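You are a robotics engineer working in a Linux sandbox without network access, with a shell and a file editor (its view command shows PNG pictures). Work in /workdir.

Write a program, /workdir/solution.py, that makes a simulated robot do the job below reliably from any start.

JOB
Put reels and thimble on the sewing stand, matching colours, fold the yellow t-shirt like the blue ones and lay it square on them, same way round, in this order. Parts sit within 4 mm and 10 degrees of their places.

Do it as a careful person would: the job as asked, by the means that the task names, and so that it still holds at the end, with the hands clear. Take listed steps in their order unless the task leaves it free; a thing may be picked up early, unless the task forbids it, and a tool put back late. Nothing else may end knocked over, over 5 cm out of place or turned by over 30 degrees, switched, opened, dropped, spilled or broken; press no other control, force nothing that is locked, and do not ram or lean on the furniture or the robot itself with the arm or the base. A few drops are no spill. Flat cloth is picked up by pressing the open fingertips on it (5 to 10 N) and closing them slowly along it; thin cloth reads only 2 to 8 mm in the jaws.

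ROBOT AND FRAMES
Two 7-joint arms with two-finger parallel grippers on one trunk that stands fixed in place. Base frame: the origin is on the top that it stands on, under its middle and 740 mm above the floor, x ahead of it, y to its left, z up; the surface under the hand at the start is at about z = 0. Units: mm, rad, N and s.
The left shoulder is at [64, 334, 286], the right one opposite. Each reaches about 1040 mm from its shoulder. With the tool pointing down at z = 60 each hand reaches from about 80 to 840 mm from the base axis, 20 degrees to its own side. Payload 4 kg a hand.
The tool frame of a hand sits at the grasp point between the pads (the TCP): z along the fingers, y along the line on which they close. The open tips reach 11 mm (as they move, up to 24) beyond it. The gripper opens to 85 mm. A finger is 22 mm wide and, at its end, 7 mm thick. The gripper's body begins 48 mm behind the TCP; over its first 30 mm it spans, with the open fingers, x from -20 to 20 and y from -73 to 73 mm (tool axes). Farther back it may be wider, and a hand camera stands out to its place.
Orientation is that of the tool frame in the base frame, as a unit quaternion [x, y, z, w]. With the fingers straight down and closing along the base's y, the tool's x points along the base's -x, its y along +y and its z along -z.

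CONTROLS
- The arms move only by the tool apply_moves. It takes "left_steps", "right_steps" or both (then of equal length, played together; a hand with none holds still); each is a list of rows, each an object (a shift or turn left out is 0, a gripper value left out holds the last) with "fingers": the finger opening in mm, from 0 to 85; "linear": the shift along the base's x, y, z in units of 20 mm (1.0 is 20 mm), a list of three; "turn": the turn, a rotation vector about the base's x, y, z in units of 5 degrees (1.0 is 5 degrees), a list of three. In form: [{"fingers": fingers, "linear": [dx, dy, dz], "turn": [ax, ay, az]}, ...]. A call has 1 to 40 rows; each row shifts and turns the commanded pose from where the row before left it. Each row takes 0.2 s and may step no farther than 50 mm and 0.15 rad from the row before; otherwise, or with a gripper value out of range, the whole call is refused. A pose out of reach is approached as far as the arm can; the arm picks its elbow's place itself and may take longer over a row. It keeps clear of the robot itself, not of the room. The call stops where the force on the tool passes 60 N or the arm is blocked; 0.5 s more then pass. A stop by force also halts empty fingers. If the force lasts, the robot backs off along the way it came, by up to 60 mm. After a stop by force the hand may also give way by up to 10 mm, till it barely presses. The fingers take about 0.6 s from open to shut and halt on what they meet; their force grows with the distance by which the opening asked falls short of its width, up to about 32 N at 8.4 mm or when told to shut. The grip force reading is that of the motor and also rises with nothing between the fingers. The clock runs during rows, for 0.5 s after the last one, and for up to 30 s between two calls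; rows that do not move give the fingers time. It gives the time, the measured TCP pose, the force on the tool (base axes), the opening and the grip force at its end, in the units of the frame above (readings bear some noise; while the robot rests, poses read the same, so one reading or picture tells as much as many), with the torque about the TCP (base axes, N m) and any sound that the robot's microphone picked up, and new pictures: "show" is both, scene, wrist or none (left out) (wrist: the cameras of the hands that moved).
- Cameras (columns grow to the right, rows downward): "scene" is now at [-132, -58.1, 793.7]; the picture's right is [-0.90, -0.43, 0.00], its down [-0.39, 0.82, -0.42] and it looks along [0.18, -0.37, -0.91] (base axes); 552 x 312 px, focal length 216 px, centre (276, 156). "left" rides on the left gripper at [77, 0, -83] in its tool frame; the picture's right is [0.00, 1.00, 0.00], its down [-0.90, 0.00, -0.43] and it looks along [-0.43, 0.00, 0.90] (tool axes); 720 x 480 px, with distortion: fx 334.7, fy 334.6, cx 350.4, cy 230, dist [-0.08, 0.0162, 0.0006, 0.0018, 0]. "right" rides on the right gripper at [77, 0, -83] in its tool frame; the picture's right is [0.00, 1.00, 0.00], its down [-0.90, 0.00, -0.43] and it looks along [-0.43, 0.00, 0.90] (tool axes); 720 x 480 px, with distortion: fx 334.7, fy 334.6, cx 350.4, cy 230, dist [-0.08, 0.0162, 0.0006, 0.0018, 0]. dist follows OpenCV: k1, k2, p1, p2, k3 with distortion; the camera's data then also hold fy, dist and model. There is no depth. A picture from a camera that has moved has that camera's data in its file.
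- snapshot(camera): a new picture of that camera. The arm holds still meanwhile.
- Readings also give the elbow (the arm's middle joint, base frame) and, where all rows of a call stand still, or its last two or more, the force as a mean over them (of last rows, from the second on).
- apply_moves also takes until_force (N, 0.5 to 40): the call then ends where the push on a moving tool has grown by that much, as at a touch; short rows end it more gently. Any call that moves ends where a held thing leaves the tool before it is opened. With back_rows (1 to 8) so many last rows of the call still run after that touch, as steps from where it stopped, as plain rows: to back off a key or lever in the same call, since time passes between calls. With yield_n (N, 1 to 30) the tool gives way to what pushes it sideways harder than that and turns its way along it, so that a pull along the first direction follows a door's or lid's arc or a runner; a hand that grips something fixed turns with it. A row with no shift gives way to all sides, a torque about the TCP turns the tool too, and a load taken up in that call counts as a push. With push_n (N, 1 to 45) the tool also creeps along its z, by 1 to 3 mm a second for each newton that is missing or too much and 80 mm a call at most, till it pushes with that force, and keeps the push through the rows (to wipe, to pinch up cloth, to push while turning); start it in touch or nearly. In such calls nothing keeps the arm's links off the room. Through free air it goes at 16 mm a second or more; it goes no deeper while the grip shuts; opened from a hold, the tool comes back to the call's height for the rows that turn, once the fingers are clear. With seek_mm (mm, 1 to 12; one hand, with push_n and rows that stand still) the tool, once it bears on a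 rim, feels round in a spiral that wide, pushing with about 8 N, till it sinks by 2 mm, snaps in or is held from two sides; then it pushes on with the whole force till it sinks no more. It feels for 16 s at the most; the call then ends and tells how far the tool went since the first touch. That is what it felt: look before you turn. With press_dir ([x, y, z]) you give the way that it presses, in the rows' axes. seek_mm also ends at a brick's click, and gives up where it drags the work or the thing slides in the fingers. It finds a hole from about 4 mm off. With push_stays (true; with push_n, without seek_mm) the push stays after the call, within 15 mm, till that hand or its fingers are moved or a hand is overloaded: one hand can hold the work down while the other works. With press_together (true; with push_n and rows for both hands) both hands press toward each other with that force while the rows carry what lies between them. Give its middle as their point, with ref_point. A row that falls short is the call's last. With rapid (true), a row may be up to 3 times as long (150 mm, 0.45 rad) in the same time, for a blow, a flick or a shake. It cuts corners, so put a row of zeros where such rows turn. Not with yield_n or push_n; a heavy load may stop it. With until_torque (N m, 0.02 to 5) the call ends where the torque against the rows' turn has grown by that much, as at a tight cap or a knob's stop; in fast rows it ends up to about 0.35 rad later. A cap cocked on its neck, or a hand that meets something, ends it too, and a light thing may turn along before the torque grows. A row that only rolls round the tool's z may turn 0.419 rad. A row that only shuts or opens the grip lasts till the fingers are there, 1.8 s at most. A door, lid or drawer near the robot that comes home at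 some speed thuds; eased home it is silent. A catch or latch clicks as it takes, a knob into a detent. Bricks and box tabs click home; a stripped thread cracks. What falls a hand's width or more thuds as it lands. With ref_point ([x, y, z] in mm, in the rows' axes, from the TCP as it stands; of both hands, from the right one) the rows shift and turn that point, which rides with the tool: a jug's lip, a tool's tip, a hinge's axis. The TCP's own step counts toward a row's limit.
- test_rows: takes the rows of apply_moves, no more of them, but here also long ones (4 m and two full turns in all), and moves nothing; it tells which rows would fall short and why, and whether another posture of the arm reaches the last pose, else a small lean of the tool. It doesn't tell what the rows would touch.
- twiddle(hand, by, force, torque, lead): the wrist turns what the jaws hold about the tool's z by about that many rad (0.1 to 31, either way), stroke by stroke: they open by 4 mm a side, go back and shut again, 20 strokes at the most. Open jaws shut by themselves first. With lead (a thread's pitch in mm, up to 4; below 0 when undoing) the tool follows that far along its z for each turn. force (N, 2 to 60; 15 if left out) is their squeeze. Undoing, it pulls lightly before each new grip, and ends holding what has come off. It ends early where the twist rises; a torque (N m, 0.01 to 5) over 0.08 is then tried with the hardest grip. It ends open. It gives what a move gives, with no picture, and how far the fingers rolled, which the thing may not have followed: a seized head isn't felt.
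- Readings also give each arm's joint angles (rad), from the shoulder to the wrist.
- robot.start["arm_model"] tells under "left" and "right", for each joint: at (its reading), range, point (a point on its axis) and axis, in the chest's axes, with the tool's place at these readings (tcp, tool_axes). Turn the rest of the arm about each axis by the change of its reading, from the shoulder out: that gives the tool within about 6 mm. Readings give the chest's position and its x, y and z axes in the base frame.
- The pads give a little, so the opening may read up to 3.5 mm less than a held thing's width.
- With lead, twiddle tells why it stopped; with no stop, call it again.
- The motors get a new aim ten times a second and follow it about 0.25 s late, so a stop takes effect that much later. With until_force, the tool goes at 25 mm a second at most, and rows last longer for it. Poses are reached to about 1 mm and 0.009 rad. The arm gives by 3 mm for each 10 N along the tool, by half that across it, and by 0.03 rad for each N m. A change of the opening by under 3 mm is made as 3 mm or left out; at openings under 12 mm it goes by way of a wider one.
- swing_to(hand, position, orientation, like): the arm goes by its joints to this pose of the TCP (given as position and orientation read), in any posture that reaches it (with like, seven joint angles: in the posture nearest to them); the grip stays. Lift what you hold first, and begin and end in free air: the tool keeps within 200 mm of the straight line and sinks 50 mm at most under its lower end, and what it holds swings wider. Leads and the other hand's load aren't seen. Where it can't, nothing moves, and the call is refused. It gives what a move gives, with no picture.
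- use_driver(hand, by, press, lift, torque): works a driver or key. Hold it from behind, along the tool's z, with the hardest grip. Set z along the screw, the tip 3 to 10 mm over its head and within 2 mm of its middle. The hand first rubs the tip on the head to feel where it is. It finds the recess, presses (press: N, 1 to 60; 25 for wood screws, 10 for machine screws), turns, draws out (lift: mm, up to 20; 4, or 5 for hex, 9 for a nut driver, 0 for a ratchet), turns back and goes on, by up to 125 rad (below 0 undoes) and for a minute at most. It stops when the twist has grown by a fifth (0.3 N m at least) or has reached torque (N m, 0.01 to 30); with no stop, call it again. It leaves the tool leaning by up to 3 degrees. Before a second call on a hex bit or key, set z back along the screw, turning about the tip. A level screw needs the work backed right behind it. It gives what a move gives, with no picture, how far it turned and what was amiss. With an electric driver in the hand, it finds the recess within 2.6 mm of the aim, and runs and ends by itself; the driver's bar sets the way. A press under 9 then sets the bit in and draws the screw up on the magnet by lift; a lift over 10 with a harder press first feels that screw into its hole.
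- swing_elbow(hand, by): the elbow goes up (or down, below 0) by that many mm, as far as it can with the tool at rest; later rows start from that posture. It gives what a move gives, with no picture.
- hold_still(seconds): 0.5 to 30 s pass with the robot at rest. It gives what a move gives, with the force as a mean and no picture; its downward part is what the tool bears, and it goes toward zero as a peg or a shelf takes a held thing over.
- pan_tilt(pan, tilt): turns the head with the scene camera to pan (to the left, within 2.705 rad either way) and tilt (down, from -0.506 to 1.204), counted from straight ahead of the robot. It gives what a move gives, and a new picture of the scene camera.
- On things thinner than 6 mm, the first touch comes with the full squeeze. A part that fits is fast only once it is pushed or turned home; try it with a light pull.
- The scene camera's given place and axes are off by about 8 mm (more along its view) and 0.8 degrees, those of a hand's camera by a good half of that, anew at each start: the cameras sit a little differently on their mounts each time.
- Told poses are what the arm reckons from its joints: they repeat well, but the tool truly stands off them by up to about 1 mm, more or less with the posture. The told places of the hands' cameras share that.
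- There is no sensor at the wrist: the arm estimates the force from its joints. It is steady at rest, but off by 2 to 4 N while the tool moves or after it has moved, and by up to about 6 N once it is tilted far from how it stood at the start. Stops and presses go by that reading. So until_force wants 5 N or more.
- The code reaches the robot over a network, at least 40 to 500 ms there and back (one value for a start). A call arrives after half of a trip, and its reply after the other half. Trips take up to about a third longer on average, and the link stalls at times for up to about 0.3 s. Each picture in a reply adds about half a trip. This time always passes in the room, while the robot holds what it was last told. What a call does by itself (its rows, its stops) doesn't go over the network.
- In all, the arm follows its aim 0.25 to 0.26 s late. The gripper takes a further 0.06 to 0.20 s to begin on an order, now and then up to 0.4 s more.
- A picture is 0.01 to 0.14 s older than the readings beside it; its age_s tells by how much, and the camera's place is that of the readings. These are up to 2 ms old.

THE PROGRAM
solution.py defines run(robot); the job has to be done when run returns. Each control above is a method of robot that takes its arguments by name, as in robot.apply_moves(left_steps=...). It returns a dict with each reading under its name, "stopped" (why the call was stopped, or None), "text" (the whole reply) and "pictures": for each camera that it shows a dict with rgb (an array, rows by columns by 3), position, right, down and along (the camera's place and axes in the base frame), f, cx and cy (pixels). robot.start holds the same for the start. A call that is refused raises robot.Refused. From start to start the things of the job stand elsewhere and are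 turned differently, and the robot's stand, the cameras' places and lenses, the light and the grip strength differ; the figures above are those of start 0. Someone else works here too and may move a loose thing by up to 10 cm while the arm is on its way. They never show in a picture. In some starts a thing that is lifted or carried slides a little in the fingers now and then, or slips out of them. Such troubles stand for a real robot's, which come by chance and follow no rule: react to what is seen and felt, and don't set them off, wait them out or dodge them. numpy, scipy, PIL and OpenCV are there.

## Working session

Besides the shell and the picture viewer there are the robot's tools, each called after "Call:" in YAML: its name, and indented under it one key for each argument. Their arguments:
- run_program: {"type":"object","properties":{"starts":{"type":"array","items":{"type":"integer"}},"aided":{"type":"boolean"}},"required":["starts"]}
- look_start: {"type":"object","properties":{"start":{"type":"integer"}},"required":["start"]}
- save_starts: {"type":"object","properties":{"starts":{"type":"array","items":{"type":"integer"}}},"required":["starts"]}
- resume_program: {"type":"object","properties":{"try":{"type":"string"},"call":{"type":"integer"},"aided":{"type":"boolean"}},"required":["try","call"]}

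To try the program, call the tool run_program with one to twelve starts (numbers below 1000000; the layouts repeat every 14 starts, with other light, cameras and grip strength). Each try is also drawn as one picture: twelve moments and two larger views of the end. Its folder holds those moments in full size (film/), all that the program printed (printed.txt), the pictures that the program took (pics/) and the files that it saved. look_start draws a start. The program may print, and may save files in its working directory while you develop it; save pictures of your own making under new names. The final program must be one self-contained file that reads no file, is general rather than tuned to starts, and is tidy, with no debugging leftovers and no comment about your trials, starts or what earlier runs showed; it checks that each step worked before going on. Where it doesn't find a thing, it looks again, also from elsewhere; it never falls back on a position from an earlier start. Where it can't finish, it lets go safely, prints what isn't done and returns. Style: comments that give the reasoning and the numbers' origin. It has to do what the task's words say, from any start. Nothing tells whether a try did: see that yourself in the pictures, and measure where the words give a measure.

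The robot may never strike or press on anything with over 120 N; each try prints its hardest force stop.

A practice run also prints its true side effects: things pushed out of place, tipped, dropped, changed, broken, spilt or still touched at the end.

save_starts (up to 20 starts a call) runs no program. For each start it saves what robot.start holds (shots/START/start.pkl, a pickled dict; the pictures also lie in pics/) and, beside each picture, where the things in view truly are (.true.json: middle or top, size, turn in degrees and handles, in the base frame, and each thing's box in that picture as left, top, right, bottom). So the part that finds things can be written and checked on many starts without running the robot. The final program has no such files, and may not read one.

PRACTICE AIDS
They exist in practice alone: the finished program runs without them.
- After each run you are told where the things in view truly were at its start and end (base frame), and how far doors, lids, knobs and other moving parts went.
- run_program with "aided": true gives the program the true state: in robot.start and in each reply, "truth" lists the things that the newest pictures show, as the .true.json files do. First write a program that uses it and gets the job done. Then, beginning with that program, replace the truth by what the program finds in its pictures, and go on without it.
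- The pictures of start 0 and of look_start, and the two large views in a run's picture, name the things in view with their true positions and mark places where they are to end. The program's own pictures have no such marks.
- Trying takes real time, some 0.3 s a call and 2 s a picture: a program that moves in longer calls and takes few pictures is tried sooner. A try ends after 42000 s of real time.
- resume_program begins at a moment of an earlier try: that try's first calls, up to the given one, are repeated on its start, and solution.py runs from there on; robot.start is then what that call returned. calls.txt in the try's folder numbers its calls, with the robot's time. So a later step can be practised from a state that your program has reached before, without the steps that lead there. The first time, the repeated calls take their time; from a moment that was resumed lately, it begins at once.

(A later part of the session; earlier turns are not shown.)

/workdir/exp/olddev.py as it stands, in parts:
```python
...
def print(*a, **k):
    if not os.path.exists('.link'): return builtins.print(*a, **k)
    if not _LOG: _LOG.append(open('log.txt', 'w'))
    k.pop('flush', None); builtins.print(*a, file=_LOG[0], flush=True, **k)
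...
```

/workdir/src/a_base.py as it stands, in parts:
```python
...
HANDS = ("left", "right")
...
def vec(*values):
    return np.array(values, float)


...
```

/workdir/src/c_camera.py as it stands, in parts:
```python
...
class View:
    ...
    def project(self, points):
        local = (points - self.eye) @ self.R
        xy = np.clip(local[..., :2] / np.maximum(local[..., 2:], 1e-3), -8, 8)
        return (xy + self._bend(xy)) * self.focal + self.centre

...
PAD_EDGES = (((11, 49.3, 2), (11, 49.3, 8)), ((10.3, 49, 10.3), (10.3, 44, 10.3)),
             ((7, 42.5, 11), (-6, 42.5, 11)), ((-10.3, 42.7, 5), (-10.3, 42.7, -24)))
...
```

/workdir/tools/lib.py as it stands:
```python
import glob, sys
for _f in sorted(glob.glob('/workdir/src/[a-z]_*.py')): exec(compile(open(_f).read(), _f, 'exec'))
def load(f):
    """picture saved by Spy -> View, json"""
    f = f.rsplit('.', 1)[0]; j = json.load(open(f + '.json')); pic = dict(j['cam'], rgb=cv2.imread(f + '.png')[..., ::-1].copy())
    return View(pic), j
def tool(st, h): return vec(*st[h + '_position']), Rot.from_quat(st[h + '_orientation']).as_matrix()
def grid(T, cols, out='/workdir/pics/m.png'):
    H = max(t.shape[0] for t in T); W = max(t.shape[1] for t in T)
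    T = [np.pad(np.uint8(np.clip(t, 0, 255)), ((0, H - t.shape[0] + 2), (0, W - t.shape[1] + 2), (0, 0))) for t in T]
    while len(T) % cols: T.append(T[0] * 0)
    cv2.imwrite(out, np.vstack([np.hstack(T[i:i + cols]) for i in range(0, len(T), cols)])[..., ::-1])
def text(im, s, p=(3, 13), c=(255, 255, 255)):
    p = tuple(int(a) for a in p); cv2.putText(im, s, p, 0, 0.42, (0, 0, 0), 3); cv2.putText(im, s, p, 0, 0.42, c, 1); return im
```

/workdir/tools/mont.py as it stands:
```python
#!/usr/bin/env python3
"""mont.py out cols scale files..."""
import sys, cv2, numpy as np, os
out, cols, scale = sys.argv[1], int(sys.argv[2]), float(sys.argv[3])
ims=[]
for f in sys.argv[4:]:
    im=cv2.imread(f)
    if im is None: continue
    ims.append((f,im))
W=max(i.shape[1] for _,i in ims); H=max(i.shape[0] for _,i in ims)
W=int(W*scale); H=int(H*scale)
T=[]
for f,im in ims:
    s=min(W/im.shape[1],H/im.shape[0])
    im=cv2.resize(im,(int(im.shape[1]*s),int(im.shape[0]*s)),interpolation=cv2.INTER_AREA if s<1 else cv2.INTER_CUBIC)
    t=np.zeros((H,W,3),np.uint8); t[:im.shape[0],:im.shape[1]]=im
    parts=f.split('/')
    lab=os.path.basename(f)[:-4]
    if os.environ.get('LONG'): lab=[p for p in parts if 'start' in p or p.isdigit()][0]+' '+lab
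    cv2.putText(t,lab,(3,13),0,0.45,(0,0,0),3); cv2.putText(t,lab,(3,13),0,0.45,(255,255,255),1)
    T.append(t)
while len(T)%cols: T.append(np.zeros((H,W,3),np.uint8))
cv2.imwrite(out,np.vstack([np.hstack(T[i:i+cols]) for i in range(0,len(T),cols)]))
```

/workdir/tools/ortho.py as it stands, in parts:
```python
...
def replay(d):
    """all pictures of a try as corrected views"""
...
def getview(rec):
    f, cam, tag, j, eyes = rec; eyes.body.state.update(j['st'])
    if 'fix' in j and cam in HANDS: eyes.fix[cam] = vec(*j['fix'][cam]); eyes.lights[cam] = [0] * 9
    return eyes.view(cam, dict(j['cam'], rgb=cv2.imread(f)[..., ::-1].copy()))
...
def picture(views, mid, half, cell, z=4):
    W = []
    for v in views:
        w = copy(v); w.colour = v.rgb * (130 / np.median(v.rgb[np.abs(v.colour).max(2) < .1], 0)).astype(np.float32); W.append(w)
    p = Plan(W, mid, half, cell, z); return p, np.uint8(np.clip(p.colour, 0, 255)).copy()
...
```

Call:
run_program:
  starts: [0,1,2,3,4,5,7,8,10,11,12,13]
  aided: true

```text
start 0: the program ran to its end; ended at 22 s after 10 calls; force stops 0; side effects: none; picture: runs/011_start0/film.png
truly, at the start (base frame, mm): sewing stand middle [76.0, -673.0, 31.0], turned 161.0 degrees; green thread reel middle [327.0, -705.0, 19.0], turned -4.0 degrees; blue thread reel middle [381.0, -575.0, 19.0], turned -59.0 degrees; red thread reel middle [173.0, -440.0, 19.0], turned -121.0 degrees; white thread reel middle [402.0, -435.0, 19.0], turned -100.0 degrees; brass thimble middle [328.0, -450.0, 12.0], turned 49.0 degrees; yellow t-shirt middle [204.0, -246.0, 33.0], its own corners (two of the hem, then the upper outer ends) [[182.0, -308.0, 2.0], [208.0, -286.0, 1.0], [206.0, -171.0, 1.0], [208.0, -329.0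, 1.0]], the middle of its top edge [159.0, -279.0, 30.0], 21% lying open; leaflet middle [-140.0, -614.0, 133.0], turned 87.0 degrees; folded blue t-shirt middle [307.0, 64.0, 31.0], turned 69.0 degrees; folded blue t-shirt middle [312.0, 67.0, 10.0], turned 66.0 degrees
truly, at the end (base frame, mm): sewing stand middle [76.0, -673.0, 31.0], turned 161.0 degrees; green thread reel middle [327.0, -705.0, 19.0], turned -4.0 degrees; blue thread reel middle [381.0, -575.0, 19.0], turned -59.0 degrees; red thread reel middle [173.0, -440.0, 19.0], turned -121.0 degrees; white thread reel middle [402.0, -435.0, 19.0], turned -100.0 degrees; brass thimble middle [328.0, -450.0, 12.0], turned 49.0 degrees; yellow t-shirt middle [204.0, -246.0, 33.0], its own corners (two of the hem, then the upper outer ends) [[182.0, -308.0, 2.0], [208.0, -286.0, 1.0], [206.0, -171.0, 1.0], [208.0, -329.0, 1.0]], the middle of its top edge [159.0, -279.0, 30.0], 21% lying open; folded blue t-shirt middle [307.0, 64.0, 31.0], turned 69.0 degrees; folded blue t-shirt middle [312.0, 67.0, 10.0], turned 66.0 degrees

start 1: the program ran to its end; ended at 19 s after 9 calls; force stops 0; side effects: none; picture: runs/011_start1/film.png
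truly, at the start (base frame, mm): sewing stand middle [282.0, -581.0, 31.0], turned -64.0 degrees; green thread reel middle [447.0, -422.0, 19.0], turned 62.0 degrees; blue thread reel middle [315.0, -786.0, 19.0], turned 93.0 degrees; red thread reel middle [443.0, -778.0, 19.0], turned 87.0 degrees; white thread reel middle [356.0, -716.0, 19.0], turned -21.0 degrees; brass thimble middle [478.0, -621.0, 12.0], turned 67.0 degrees; yellow t-shirt middle [345.0, -308.0, 33.0], its own corners (two of the hem, then the upper outer ends) [[338.0, -374.0, 2.0], [358.0, -347.0, 1.0], [329.0, -235.0, 1.0], [368.0, -388.0, 1.0]], the middle of its top edge [308.0, -351.0, 30.0], 21% lying open; folded blue t-shirt middle [317.0, 47.0, 31.0], turned 82.0 degrees; leaflet middle [-80.0, -657.0, 133.0], turned 88.0 degrees; folded blue t-shirt middle [319.0, 61.0, 10.0], turned 80.0 degrees
truly, at the end (base frame, mm): sewing stand middle [282.0, -581.0, 31.0], turned -64.0 degrees; green thread reel middle [447.0, -422.0, 19.0], turned 62.0 degrees; blue thread reel middle [315.0, -786.0, 19.0], turned 93.0 degrees; red thread reel middle [443.0, -778.0, 19.0], turned 87.0 degrees; white thread reel middle [356.0, -716.0, 19.0], turned -21.0 degrees; brass thimble middle [478.0, -621.0, 12.0], turned 67.0 degrees; yellow t-shirt middle [345.0, -308.0, 33.0], its own corners (two of the hem, then the upper outer ends) [[338.0, -374.0, 2.0], [358.0, -347.0, 1.0], [329.0, -235.0, 1.0], [368.0, -388.0, 1.0]], the middle of its top edge [308.0, -351.0, 30.0], 21% lying open; folded blue t-shirt middle [317.0, 47.0, 31.0], turned 82.0 degrees; folded blue t-shirt middle [319.0, 61.0, 10.0], turned 80.0 degrees

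start 2: the program ran to its end; ended at 19 s after 9 calls; force stops 0; side effects: none; picture: runs/011_start2/film.png
truly, at the start (base frame, mm): sewing stand middle [153.0, -624.0, 31.0], turned 89.0 degrees; green thread reel middle [256.0, -412.0, 19.0], turned -67.0 degrees; blue thread reel middle [310.0, -438.0, 19.0], turned -79.0 degrees; red thread reel middle [265.0, -666.0, 19.0], turned 176.0 degrees; white thread reel middle [407.0, -468.0, 19.0], turned -24.0 degrees; brass thimble middle [314.0, -604.0, 12.0], turned 59.0 degrees; yellow t-shirt middle [270.0, -225.0, 33.0], its own corners (two of the hem, then the upper outer ends) [[281.0, -291.0, 2.0], [293.0, -260.0, 1.0], [236.0, -159.0, 1.0], [314.0, -296.0, 1.0]], the middle of its top edge [246.0, -276.0, 30.0], 21% lying open; leaflet middle [-61.0, -624.0, 133.0], turned 98.0 degrees; folded blue t-shirt middle [282.0, 69.0, 31.0], turned 105.0 degrees; folded blue t-shirt middle [279.0, 71.0, 10.0], turned 102.0 degrees
truly, at the end (base frame, mm): sewing stand middle [153.0, -624.0, 31.0], turned 89.0 degrees; green thread reel middle [256.0, -412.0, 19.0], turned -67.0 degrees; blue thread reel middle [310.0, -438.0, 19.0], turned -79.0 degrees; red thread reel middle [265.0, -666.0, 19.0], turned 176.0 degrees; white thread reel middle [407.0, -468.0, 19.0], turned -24.0 degrees; brass thimble middle [314.0, -604.0, 12.0], turned 59.0 degrees; yellow t-shirt middle [270.0, -225.0, 33.0], its own corners (two of the hem, then the upper outer ends) [[281.0, -291.0, 2.0], [293.0, -260.0, 1.0], [236.0, -159.0, 1.0], [314.0, -296.0, 1.0]], the middle of its top edge [246.0, -276.0, 30.0], 21% lying open; folded blue t-shirt middle [282.0, 69.0, 31.0], turned 105.0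 degrees; folded blue t-shirt middle [279.0, 71.0, 10.0], turned 102.0 degrees

start 3: the program ran to its end; ended at 20 s after 9 calls; force stops 0; side effects: none; picture: runs/011_start3/film.png
truly, at the start (base frame, mm): sewing stand middle [186.0, -593.0, 31.0], turned 161.0 degrees; green thread reel middle [411.0, -551.0, 19.0], turned -38.0 degrees; blue thread reel middle [420.0, -492.0, 19.0], turned -7.0 degrees; red thread reel middle [402.0, -640.0, 19.0], turned 117.0 degrees; white thread reel middle [457.0, -701.0, 19.0], turned -160.0 degrees; brass thimble middle [238.0, -359.0, 12.0], turned 71.0 degrees; yellow t-shirt middle [249.0, -243.0, 33.0], its own corners (two of the hem, then the upper outer ends) [[267.0, -307.0, 2.0], [275.0, -275.0, 1.0], [208.0, -181.0, 1.0], [300.0, -309.0, 1.0]], the middle of its top edge [230.0, -296.0, 30.0], 21% lying open; leaflet middle [-73.0, -654.0, 133.0], turned 88.0 degrees; folded blue t-shirt middle [231.0, -18.0, 31.0], turned 84.0 degrees; folded blue t-shirt middle [234.0, -4.0, 10.0], turned 81.0 degrees
truly, at the end (base frame, mm): sewing stand middle [186.0, -593.0, 31.0], turned 161.0 degrees; green thread reel middle [411.0, -551.0, 19.0], turned -38.0 degrees; blue thread reel middle [420.0, -492.0, 19.0], turned -7.0 degrees; red thread reel middle [402.0, -640.0, 19.0], turned 117.0 degrees; white thread reel middle [457.0, -701.0, 19.0], turned -160.0 degrees; brass thimble middle [238.0, -359.0, 12.0], turned 71.0 degrees; yellow t-shirt middle [249.0, -243.0, 33.0], its own corners (two of the hem, then the upper outer ends) [[267.0, -307.0, 2.0], [275.0, -275.0, 1.0], [208.0, -181.0, 1.0], [300.0, -309.0, 1.0]], the middle of its top edge [230.0, -296.0, 30.0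], 21% lying open; folded blue t-shirt middle [231.0, -18.0, 31.0], turned 84.0 degrees; folded blue t-shirt middle [234.0, -4.0, 10.0], turned 81.0 degrees

start 4: the program ran to its end; ended at 21 s after 10 calls; force stops 0; side effects: none; picture: runs/011_start4/film.png
truly, at the start (base frame, mm): sewing stand middle [262.0, -586.0, 31.0], turned 39.0 degrees; green thread reel middle [428.0, -780.0, 19.0], turned -75.0 degrees; blue thread reel middle [462.0, -573.0, 19.0], turned -153.0 degrees; red thread reel middle [416.0, -446.0, 19.0], turned -2.0 degrees; white thread reel middle [402.0, -691.0, 19.0], turned 153.0 degrees; brass thimble middle [469.0, -623.0, 12.0], turned -167.0 degrees; yellow t-shirt middle [242.0, -334.0, 33.0], its own corners (two of the hem, then the upper outer ends) [[264.0, -397.0, 2.0], [270.0, -364.0, 1.0], [197.0, -275.0, 1.0], [297.0, -397.0, 1.0]], the middle of its top edge [227.0, -388.0, 30.0], 21% lying open; folded blue t-shirt middle [256.0, -22.0, 31.0], turned 75.0 degrees; folded blue t-shirt middle [260.0, -13.0, 10.0], turned 73.0 degrees
truly, at the end (base frame, mm): sewing stand middle [262.0, -586.0, 31.0], turned 39.0 degrees; green thread reel middle [428.0, -780.0, 19.0], turned -75.0 degrees; blue thread reel middle [462.0, -573.0, 19.0], turned -153.0 degrees; red thread reel middle [416.0, -446.0, 19.0], turned -2.0 degrees; white thread reel middle [402.0, -691.0, 19.0], turned 153.0 degrees; brass thimble middle [469.0, -623.0, 12.0], turned -167.0 degrees; yellow t-shirt middle [242.0, -334.0, 33.0], its own corners (two of the hem, then the upper outer ends) [[264.0, -397.0, 2.0], [270.0, -364.0, 1.0], [197.0, -275.0, 1.0], [297.0, -397.0, 1.0]], the middle of its top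 edge [227.0, -388.0, 30.0], 21% lying open; folded blue t-shirt middle [256.0, -22.0, 31.0], turned 75.0 degrees; folded blue t-shirt middle [260.0, -13.0, 10.0], turned 73.0 degrees

start 5: the program ran to its end; ended at 27 s after 11 calls; force stops 0; side effects: none; picture: runs/011_start5/film.png
truly, at the start (base frame, mm): sewing stand middle [53.0, -158.0, 31.0], turned -50.0 degrees; green thread reel middle [209.0, -147.0, 19.0], turned -60.0 degrees; blue thread reel middle [330.0, -48.0, 19.0], turned 27.0 degrees; red thread reel middle [212.0, -241.0, 19.0], turned -175.0 degrees; white thread reel middle [293.0, -303.0, 19.0], turned 9.0 degrees; brass thimble middle [144.0, -7.0, 12.0], turned 124.0 degrees; yellow t-shirt middle [219.0, 161.0, 33.0], its own corners (two of the hem, then the upper outer ends) [[214.0, 95.0, 2.0], [233.0, 122.0, 1.0], [202.0, 234.0, 1.0], [245.0, 82.0, 1.0]], the middle of its top edge [183.0, 117.0, 30.0], 21% lying open
truly, at the end (base frame, mm): sewing stand middle [53.0, -158.0, 31.0], turned -50.0 degrees; green thread reel middle [209.0, -147.0, 19.0], turned -60.0 degrees; blue thread reel middle [330.0, -48.0, 19.0], turned 27.0 degrees; red thread reel middle [212.0, -241.0, 19.0], turned -175.0 degrees; white thread reel middle [293.0, -303.0, 19.0], turned 9.0 degrees; brass thimble middle [144.0, -7.0, 12.0], turned 124.0 degrees; yellow t-shirt middle [219.0, 161.0, 33.0], its own corners (two of the hem, then the upper outer ends) [[214.0, 95.0, 2.0], [233.0, 122.0, 1.0], [202.0, 234.0, 1.0], [245.0, 82.0, 1.0]], the middle of its top edge [183.0, 117.0, 30.0], 21% lying open

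start 7: the program ran to its end; ended at 21 s after 10 calls; force stops 0; side effects: none; picture: runs/011_start7/film.png
truly, at the start (base frame, mm): sewing stand middle [204.0, 707.0, 31.0], turned 178.0 degrees; green thread reel middle [201.0, 473.0, 19.0], turned -126.0 degrees; blue thread reel middle [68.0, 632.0, 19.0], turned -85.0 degrees; red thread reel middle [151.0, 578.0, 19.0], turned -63.0 degrees; white thread reel middle [90.0, 708.0, 19.0], turned -43.0 degrees; brass thimble middle [-30.0, 475.0, 12.0], turned 154.0 degrees; yellow t-shirt middle [145.0, 168.0, 33.0], its own corners (two of the hem, then the upper outer ends) [[158.0, 233.0, 2.0], [136.0, 208.0, 1.0], [154.0, 93.0, 1.0], [129.0, 249.0, 1.0]], the middle of its top edge [185.0, 207.0, 30.0], 21% lying open; folded blue t-shirt middle [242.0, -75.0, 31.0], turned -76.0 degrees; folded blue t-shirt middle [244.0, -77.0, 10.0], turned -79.0 degrees
truly, at the end (base frame, mm): sewing stand middle [204.0, 707.0, 31.0], turned 178.0 degrees; green thread reel middle [201.0, 473.0, 19.0], turned -126.0 degrees; blue thread reel middle [68.0, 632.0, 19.0], turned -85.0 degrees; red thread reel middle [151.0, 578.0, 19.0], turned -63.0 degrees; white thread reel middle [90.0, 708.0, 19.0], turned -43.0 degrees; brass thimble middle [-30.0, 475.0, 12.0], turned 154.0 degrees; yellow t-shirt middle [145.0, 168.0, 33.0], its own corners (two of the hem, then the upper outer ends) [[158.0, 233.0, 2.0], [136.0, 208.0, 1.0], [154.0, 93.0, 1.0], [129.0, 249.0, 1.0]], the middle of its top edge [185.0, 207.0, 30.0], 21% lying open; leaflet middle [467.0, 591.0, 133.0], turned -96.0 degrees; folded blue t-shirt middle [242.0, -75.0, 31.0], turned -76.0 degrees

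start 8: the program ran to its end; ended at 20 s after 10 calls; force stops 0; side effects: none; picture: runs/011_start8/film.png
truly, at the start (base frame, mm): sewing stand middle [43.0, -689.0, 31.0], turned 105.0 degrees; green thread reel middle [279.0, -743.0, 19.0], turned -140.0 degrees; blue thread reel middle [247.0, -568.0, 19.0], turned 169.0 degrees; red thread reel middle [344.0, -604.0, 19.0], turned 172.0 degrees; white thread reel middle [298.0, -667.0, 19.0], turned -40.0 degrees; brass thimble middle [391.0, -542.0, 12.0], turned -123.0 degrees; yellow t-shirt middle [231.0, -303.0, 33.0], its own corners (two of the hem, then the upper outer ends) [[247.0, -367.0, 2.0], [256.0, -335.0, 1.0], [191.0, -240.0, 1.0], [280.0, -370.0, 1.0]], the middle of its top edge [211.0, -356.0, 30.0], 21% lying open; folded blue t-shirt middle [221.0, 66.0, 31.0], turned 76.0 degrees; folded blue t-shirt middle [225.0, 75.0, 10.0], turned 73.0 degrees
truly, at the end (base frame, mm): sewing stand middle [43.0, -689.0, 31.0], turned 105.0 degrees; green thread reel middle [279.0, -743.0, 19.0], turned -140.0 degrees; blue thread reel middle [247.0, -568.0, 19.0], turned 169.0 degrees; red thread reel middle [344.0, -604.0, 19.0], turned 172.0 degrees; white thread reel middle [298.0, -667.0, 19.0], turned -40.0 degrees; brass thimble middle [391.0, -542.0, 12.0], turned -123.0 degrees; yellow t-shirt middle [231.0, -303.0, 33.0], its own corners (two of the hem, then the upper outer ends) [[247.0, -367.0, 2.0], [256.0, -335.0, 1.0], [191.0, -240.0, 1.0], [280.0, -370.0, 1.0]], the middle of its top edge [211.0, -356.0, 30.0], 21% lying open; folded blue t-shirt middle [221.0, 66.0, 31.0], turned 76.0 degrees

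start 10: the program ran to its end; ended at 22 s after 11 calls; force stops 0; side effects: none; picture: runs/011_start10/film.png
truly, at the start (base frame, mm): sewing stand middle [0.0, -161.0, 31.0], turned -16.0 degrees; green thread reel middle [281.0, -194.0, 19.0], turned -172.0 degrees; blue thread reel middle [221.0, -69.0, 19.0], turned -158.0 degrees; red thread reel middle [326.0, -99.0, 19.0], turned 149.0 degrees; white thread reel middle [200.0, -220.0, 19.0], turned 93.0 degrees; yellow t-shirt middle [201.0, 144.0, 33.0], its own corners (two of the hem, then the upper outer ends) [[221.0, 81.0, 2.0], [228.0, 114.0, 1.0], [157.0, 205.0, 1.0], [254.0, 81.0, 1.0]], the middle of its top edge [184.0, 90.0, 30.0], 21% lying open
truly, at the end (base frame, mm): sewing stand middle [0.0, -161.0, 31.0], turned -16.0 degrees; green thread reel middle [281.0, -194.0, 19.0], turned -172.0 degrees; blue thread reel middle [221.0, -69.0, 19.0], turned -158.0 degrees; red thread reel middle [326.0, -99.0, 19.0], turned 149.0 degrees; white thread reel middle [200.0, -220.0, 19.0], turned 93.0 degrees; brass thimble middle [241.0, -116.0, 12.0], turned -89.0 degrees; yellow t-shirt middle [201.0, 144.0, 33.0], its own corners (two of the hem, then the upper outer ends) [[221.0, 81.0, 2.0], [228.0, 114.0, 1.0], [157.0, 205.0, 1.0], [254.0, 81.0, 1.0]], the middle of its top edge [184.0, 90.0, 30.0], 21% lying open

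start 11: the program ran to its end; ended at 22 s after 10 calls; force stops 0; side effects: none; picture: runs/011_start11/film.png
truly, at the start (base frame, mm): sewing stand middle [48.0, -580.0, 31.0], turned 123.0 degrees; green thread reel middle [203.0, -631.0, 19.0], turned 12.0 degrees; blue thread reel middle [342.0, -648.0, 19.0], turned -122.0 degrees; red thread reel middle [292.0, -544.0, 19.0], turned 81.0 degrees; white thread reel middle [325.0, -398.0, 19.0], turned 80.0 degrees; brass thimble middle [268.0, -712.0, 12.0], turned -122.0 degrees; yellow t-shirt middle [142.0, -153.0, 33.0], its own corners (two of the hem, then the upper outer ends) [[130.0, -218.0, 2.0], [151.0, -193.0, 1.0], [133.0, -79.0, 1.0], [158.0, -234.0, 1.0]], the middle of its top edge [102.0, -192.0, 31.0], 20% lying open; leaflet middle [-221.0, -606.0, 133.0], turned 89.0 degrees; folded blue t-shirt middle [200.0, 92.0, 31.0], turned 95.0 degrees
truly, at the end (base frame, mm): sewing stand middle [48.0, -580.0, 31.0], turned 123.0 degrees; green thread reel middle [203.0, -631.0, 19.0], turned 12.0 degrees; blue thread reel middle [342.0, -648.0, 19.0], turned -122.0 degrees; red thread reel middle [292.0, -544.0, 19.0], turned 81.0 degrees; white thread reel middle [325.0, -398.0, 19.0], turned 80.0 degrees; brass thimble middle [268.0, -712.0, 12.0], turned -122.0 degrees; yellow t-shirt middle [142.0, -153.0, 33.0], its own corners (two of the hem, then the upper outer ends) [[130.0, -218.0, 2.0], [151.0, -193.0, 1.0], [133.0, -79.0, 1.0], [158.0, -234.0, 1.0]], the middle of its top edge [102.0, -192.0, 31.0], 20% lying open

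start 12: the program ran to its end; ended at 22 s after 10 calls; force stops 0; side effects: none; picture: runs/011_start12/film.png
truly, at the start (base frame, mm): sewing stand middle [170.0, -626.0, 31.0], turned 168.0 degrees; green thread reel middle [381.0, -561.0, 19.0], turned 84.0 degrees; blue thread reel middle [402.0, -806.0, 19.0], turned 110.0 degrees; red thread reel middle [430.0, -678.0, 19.0], turned 91.0 degrees; white thread reel middle [322.0, -534.0, 19.0], turned -66.0 degrees; brass thimble middle [426.0, -447.0, 12.0], turned -107.0 degrees; yellow t-shirt middle [256.0, -331.0, 33.0], its own corners (two of the hem, then the upper outer ends) [[281.0, -392.0, 2.0], [285.0, -359.0, 1.0], [208.0, -274.0, 1.0], [314.0, -390.0, 1.0]], the middle of its top edge [244.0, -386.0, 31.0], 21% lying open; leaflet middle [-32.0, -609.0, 133.0], turned 87.0 degrees; folded blue t-shirt middle [222.0, 43.0, 31.0], turned 123.0 degrees; folded blue t-shirt middle [219.0, 54.0, 10.0], turned 121.0 degrees
truly, at the end (base frame, mm): sewing stand middle [170.0, -626.0, 31.0], turned 168.0 degrees; green thread reel middle [381.0, -561.0, 19.0], turned 84.0 degrees; blue thread reel middle [402.0, -806.0, 19.0], turned 110.0 degrees; red thread reel middle [430.0, -678.0, 19.0], turned 91.0 degrees; white thread reel middle [322.0, -534.0, 19.0], turned -66.0 degrees; brass thimble middle [426.0, -447.0, 12.0], turned -107.0 degrees; yellow t-shirt middle [256.0, -331.0, 33.0], its own corners (two of the hem, then the upper outer ends) [[281.0, -392.0, 2.0], [285.0, -359.0, 1.0], [208.0, -274.0, 1.0], [314.0, -390.0, 1.0]], the middle of its top edge [244.0, -386.0, 31.0], 21% lying open; folded blue t-shirt middle [222.0, 43.0, 31.0], turned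 123.0 degrees

start 13: the program ran to its end; ended at 22 s after 11 calls; force stops 0; side effects: none; picture: runs/011_start13/film.png
truly, at the start (base frame, mm): sewing stand middle [124.0, -625.0, 31.0], turned 120.0 degrees; green thread reel middle [440.0, -459.0, 19.0], turned -105.0 degrees; blue thread reel middle [497.0, -673.0, 19.0], turned -74.0 degrees; red thread reel middle [270.0, -578.0, 19.0], turned -141.0 degrees; white thread reel middle [355.0, -400.0, 19.0], turned 82.0 degrees; brass thimble middle [453.0, -632.0, 12.0], turned -95.0 degrees; yellow t-shirt middle [230.0, -243.0, 33.0], its own corners (two of the hem, then the upper outer ends) [[204.0, -304.0, 2.0], [231.0, -284.0, 1.0], [237.0, -169.0, 1.0], [229.0, -326.0, 1.0]], the middle of its top edge [182.0, -273.0, 31.0], 21% lying open; folded blue t-shirt middle [316.0, -3.0, 31.0], turned 76.0 degrees; folded blue t-shirt middle [320.0, 6.0, 10.0], turned 73.0 degrees
truly, at the end (base frame, mm): sewing stand middle [124.0, -625.0, 31.0], turned 120.0 degrees; green thread reel middle [440.0, -459.0, 19.0], turned -105.0 degrees; blue thread reel middle [497.0, -673.0, 19.0], turned -74.0 degrees; red thread reel middle [270.0, -578.0, 19.0], turned -141.0 degrees; white thread reel middle [355.0, -400.0, 19.0], turned 82.0 degrees; brass thimble middle [453.0, -632.0, 12.0], turned -95.0 degrees; yellow t-shirt middle [230.0, -243.0, 33.0], its own corners (two of the hem, then the upper outer ends) [[204.0, -304.0, 2.0], [231.0, -284.0, 1.0], [237.0, -169.0, 1.0], [229.0, -326.0, 1.0]], the middle of its top edge [182.0, -273.0, 31.0], 21% lying open; folded blue t-shirt middle [316.0, -3.0, 31.0], turned 76.0 degrees; folded blue t-shirt middle [320.0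, 6.0, 10.0], turned 73.0 degrees
```

```bash
cd /workdir; cat > /tmp/a.py <<'EOF'
import sys
__name__='x'; exec(open('/workdir/tools/ortho.py').read())
T=[]
for s in (0,1,2,3,4,5,7,8,10,11,12,13):
    R=replay(f'/workdir/runs/011_start{s}')
    V=[getview(r) for r in R if r[2] in sys.argv[1].split(',')]
    p,im=picture(V,vec(200,0,0),vec(620,1050),4.6,0)
    T.append(text(im[::-1].copy(),str(s)))
grid(T,6)
EOF
python3 /tmp/a.py sweep
```

```text
(no output)
```

View /workdir/pics/m.png

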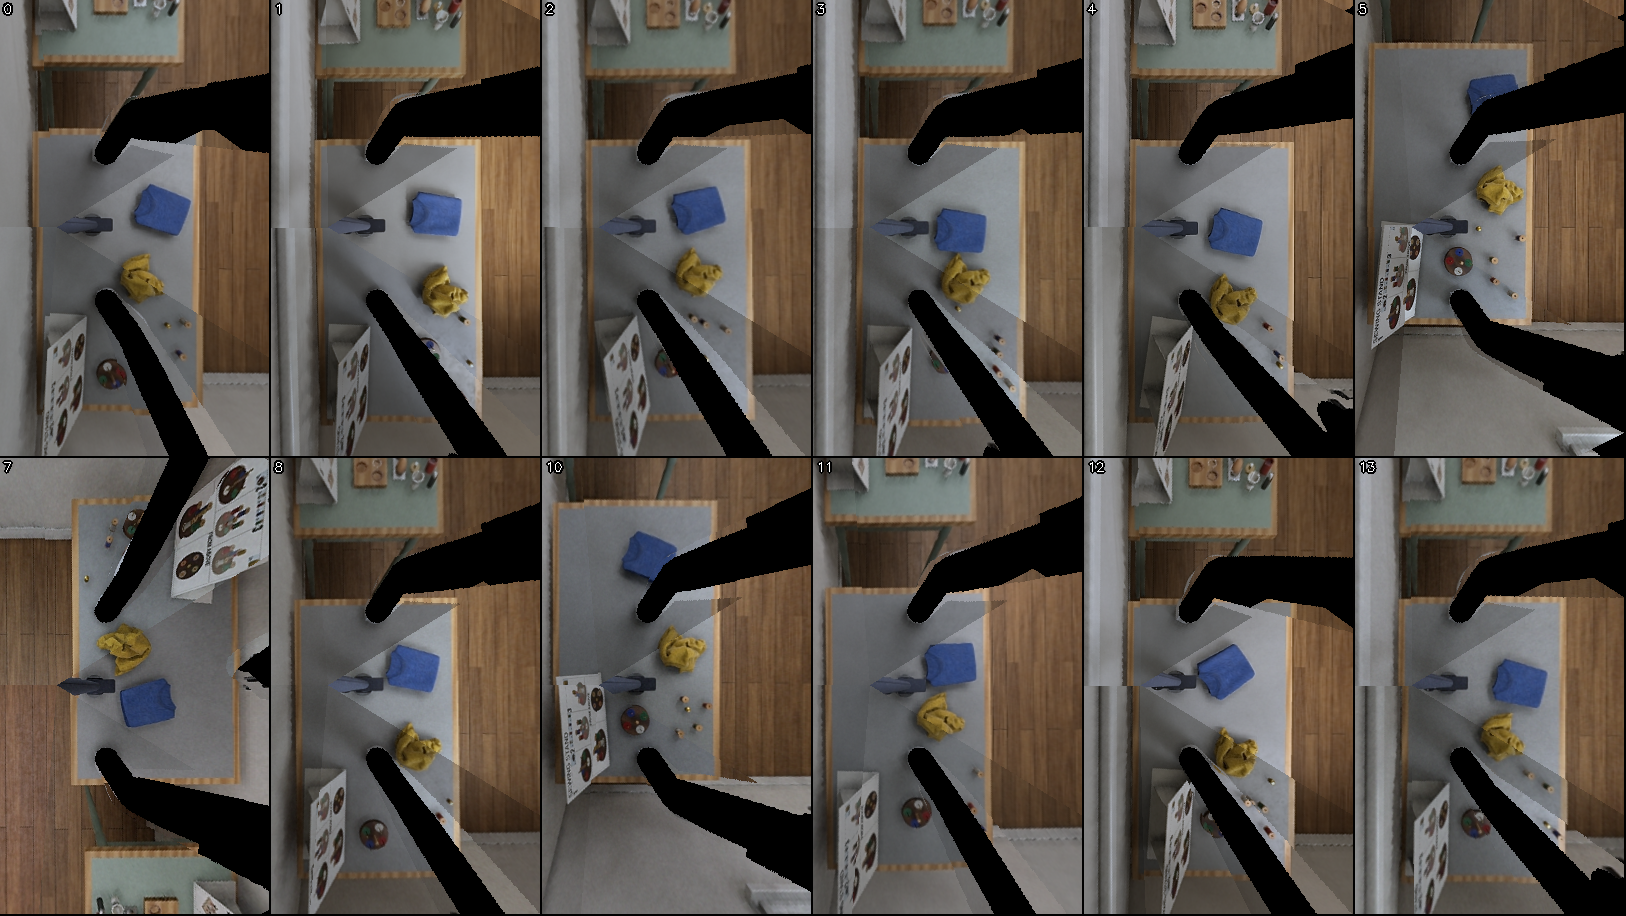

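```bash
cd /workdir; cat > /tmp/a.py <<'EOF'
import sys
__name__='x'; exec(open('/workdir/tools/ortho.py').read())
T=[]
for s in (0,3,4,5,7,10,11,12):
    R=replay(f'/workdir/runs/011_start{s}')
    [getview(r) for r in R if r[1]!='scene']
    V=[getview(r) for r in R if r[2] in sys.argv[1].split(',')]
    p,im=picture(V,vec(180,200 if s in (5,7,10) else -240,0),vec(480,700),2.6,10)
    T.append(text(im[::-1].copy(),str(s)))
grid(T,4)
EOF
python3 /tmp/a.py survey
```

```text
(no output)
```

View /workdir/pics/m.png

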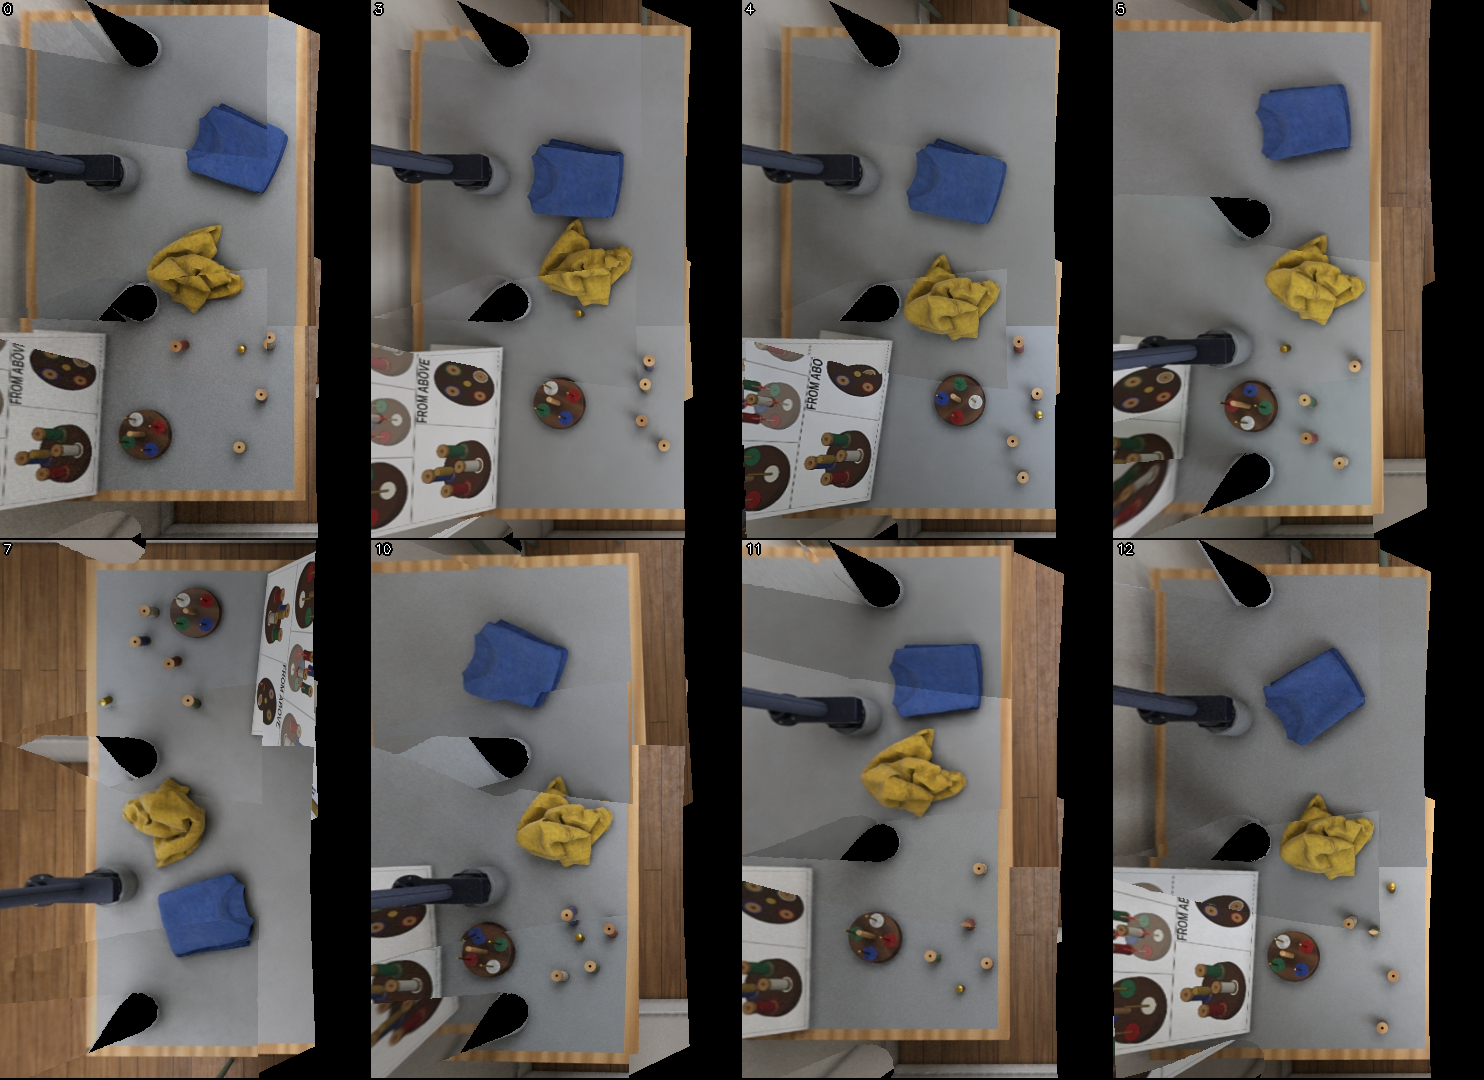

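```bash
cd /workdir; cat > /tmp/b.py <<'EOF'
__name__='x'; exec(open('/workdir/tools/ortho.py').read())
np.set_printoptions(precision=1, suppress=True)
T=[]
for s in (0,1,2,3,4,5,7,8,10,11,12,13):
    R=[r for r in replay(f'/workdir/runs/011_start{s}') if r[1]!='scene']
    out={h:[] for h in HANDS}
    for r in R:
        v=getview(r); out[r[1]].append(r[4].fix[r[1]]*(1,1,1,1000,1000,1000))
    print(s, *[f"{h[0]} {out[h][0][:3]} {out[h][-1]}" for h in HANDS])
    for r in R[-2:]:
        if s not in (0,10,11): continue
        v=getview(r); tcp,M=tool(r[3]['st'],r[1]); im=cv2.resize(np.uint8(np.clip((v.rgb/255)**.6*255,0,255)),None,fx=3,fy=3,interpolation=cv2.INTER_CUBIC)
        for side in (1,-1):
            for a,b in PAD_EDGES:
                uv=(v.project(tcp+(np.array([a,b])*(1,side,1))@M.T)+.5)*3-.5
                cv2.line(im,tuple(np.int32(uv[0]*16)),tuple(np.int32(uv[1]*16)),(255,0,0),1,cv2.LINE_AA,4)
            c=np.int32(v.project(tcp+vec(0,side*46,-3)@M.T)*3)
            T.append(text(im[c[1]-130:c[1]+130,c[0]-130:c[0]+130].copy(),f'{s}{r[1]}'))
grid(T,6)
EOF
python3 /tmp/b.py; ls runs/003_start0 runs/004_start9 | grep png | head -40
```

```text
0 l [ 2.9 -3.6  1.6] [ 3.1 -3.8  1.6  1.4  1.9  1.9] r [-0.1 -4.4 -2.1] [-0.3 -4.3 -1.6  1.4  0.3  1.2]
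1 l [ 3.9  0.4 -2.2] [ 3.7  0.3 -3.1 -0.3 -0.8 -9.3] r [-3.2  1.3 -4.2] [-3.4  0.8 -4.6 -0.5 -2.8 -5.3]
2 l [ 4.  -0.7  4.3] [  4.1  -0.3   4.3   0.4  -1.4 -11.1] r [-1.5  1.4 -1.8] [-1.9  1.1 -2.2 -0.5  0.5  5. ]
3 l [ 1.6 -1.1 -7.2] [ 1.6 -1.1 -7.4  0.  -1.1 -6.8] r [-1.6 -2.1  5. ] [-1.5 -1.6  5.1  0.8 -0.1  1.8]
4 l [ 0.6 -0.2  3.2] [ 0.8 -0.3  3.3  0.3 -1.6 -6.8] r [-0.7  3.9 -3.1] [-0.4  3.4 -2.8 -1.3  1.2  5.7]
5 l [ 2.5 -3.  -8.1] [ 2.  -3.3 -8.2  0.8  0.6 -1. ] r [1.3 5.5 5.3] [ 1.   4.6  5.3 -1.3  0.7  1.1]
7 l [-2.4 -1.5 -0.2] [-2.  -2.3 -0.1  0.8 -0.7  0.5] r [-2.   6.8  0.4] [-1.4  5.7  0.6 -2.   0.2  3.7]
8 l [ 0.3 -0.2  0.1] [ 0.5  0.2 -0.2 -0.1 -0.6 -3. ] r [-0.6 -0.8 -0.7] [-0.3 -0.3 -1.   0.1  1.1  4.4]
10 l [-4.5  3.7  6.3] [ -3.9   1.1   4.3  -0.2 -11.3 -35.5] r [-1.5  4.3  0.9] [-1.4  4.   0.5 -1.4 -1.1 -2.2]
11 l [ 2.1 -3.8 -5.9] [ 2.1 -3.7 -5.4  1.1  3.   7.2] r [ 1.8  1.3 -5.8] [ 1.3  1.2 -6.2 -0.8  0.7  0.7]
12 l [3.4 3.6 3.5] [ 3.4  2.9  3.4 -0.8  1.2 -1.1] r [ 4.3  0.1 -8.2] [ 3.9 -0.3 -7.9 -0.3  2.1  1.7]
13 l [-1.8  2.6 -1.1] [-1.8  2.3 -1.3 -0.9 -1.  -1.1] r [ 6.9  0.9 -2. ] [ 7.   0.5 -2.6 -0.3  3.7  2.5]
film.png
film.png
v001_scene_.png
v002_right_.png
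v003_right_.png
v004_right_.png
v005_scene_.png
v006_scene_.png
v007_left_.png
v008_scene_.png
```

View /workdir/pics/m.png

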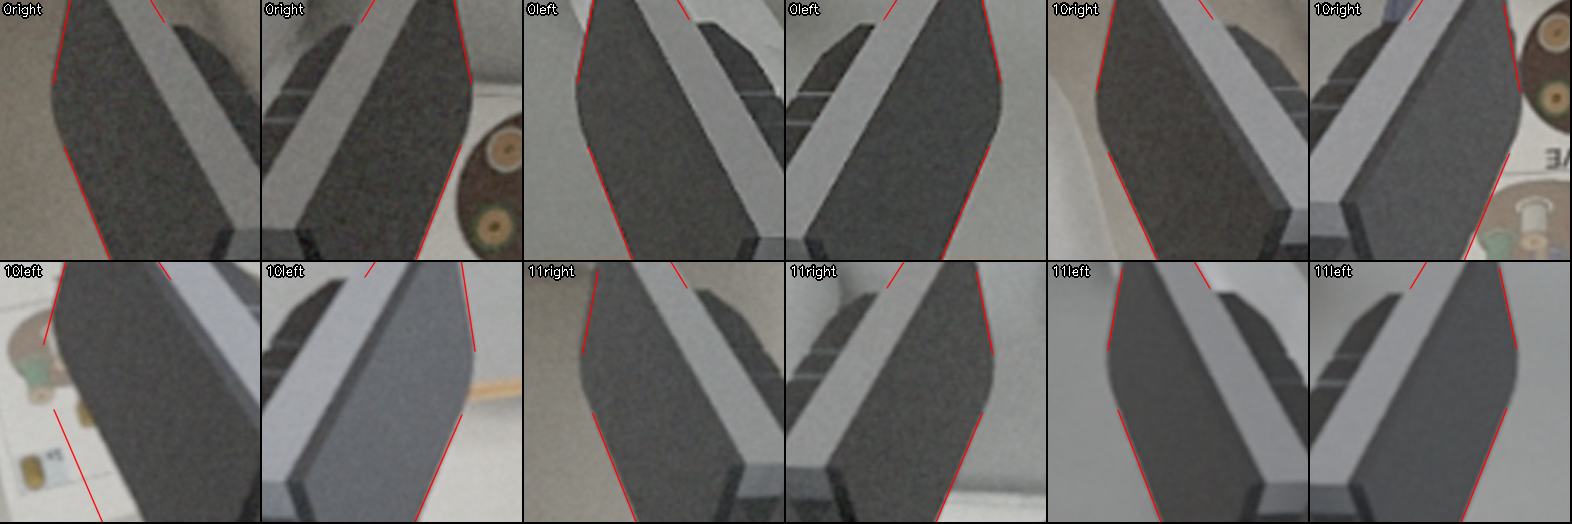

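```bash
cd /workdir; ls runs/003_start0/pics runs/002_start1/pics | head -40; python3 tools/mont.py pics/m.png 2 1 runs/004_start9/v00[2347]*.png
```

```text
runs/002_start1/pics:
000_left.json
000_left.png
000_right.json
000_right.png
000_scene.json
000_scene.png

runs/003_start0/pics:
000_left.json
000_left.png
000_right.json
000_right.png
000_scene.json
000_scene.png
001_right.json
001_right.png
002_right.json
002_right.png
004_right.json
004_right.png
005_right.json
005_right.png
006_right.json
006_right.png
008_right.json
008_right.png
009_right.json
009_right.png
012_left.json
012_left.png
013_left.json
013_left.png
015_scene.json
015_scene.png
019_left.json
019_left.png
```

View /workdir/pics/m.png

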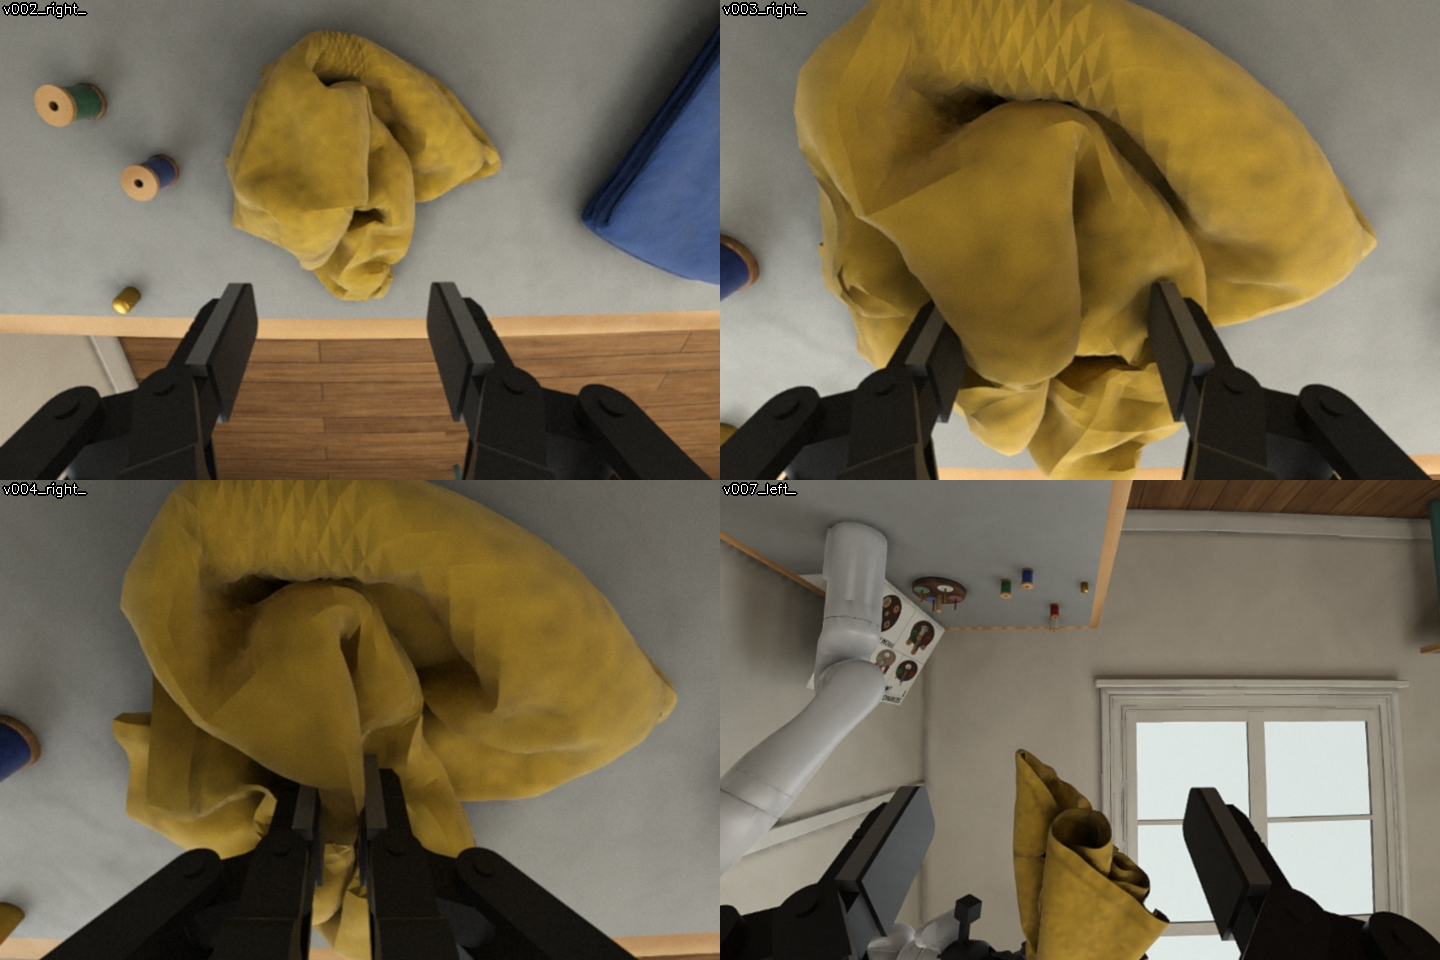

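```bash
cd /workdir; python3 tools/mont.py pics/m.png 2 1 runs/003_start0/pics/00[2568]_right.png; python3 -c "
import json; print(json.load(open('shots/0/pics/000_right.true.json'))['things'][0])"
```

```text
{'name': 'sewing stand', 'centre': [76.0, -673.0, 31.0], 'size': [134.0, 134.0, 62.0], 'yaw': 161.0, 'tilt': 0, 'foot_top_z': [0.0, 62.0], 'box': [405, 101, 526, 220]}
```

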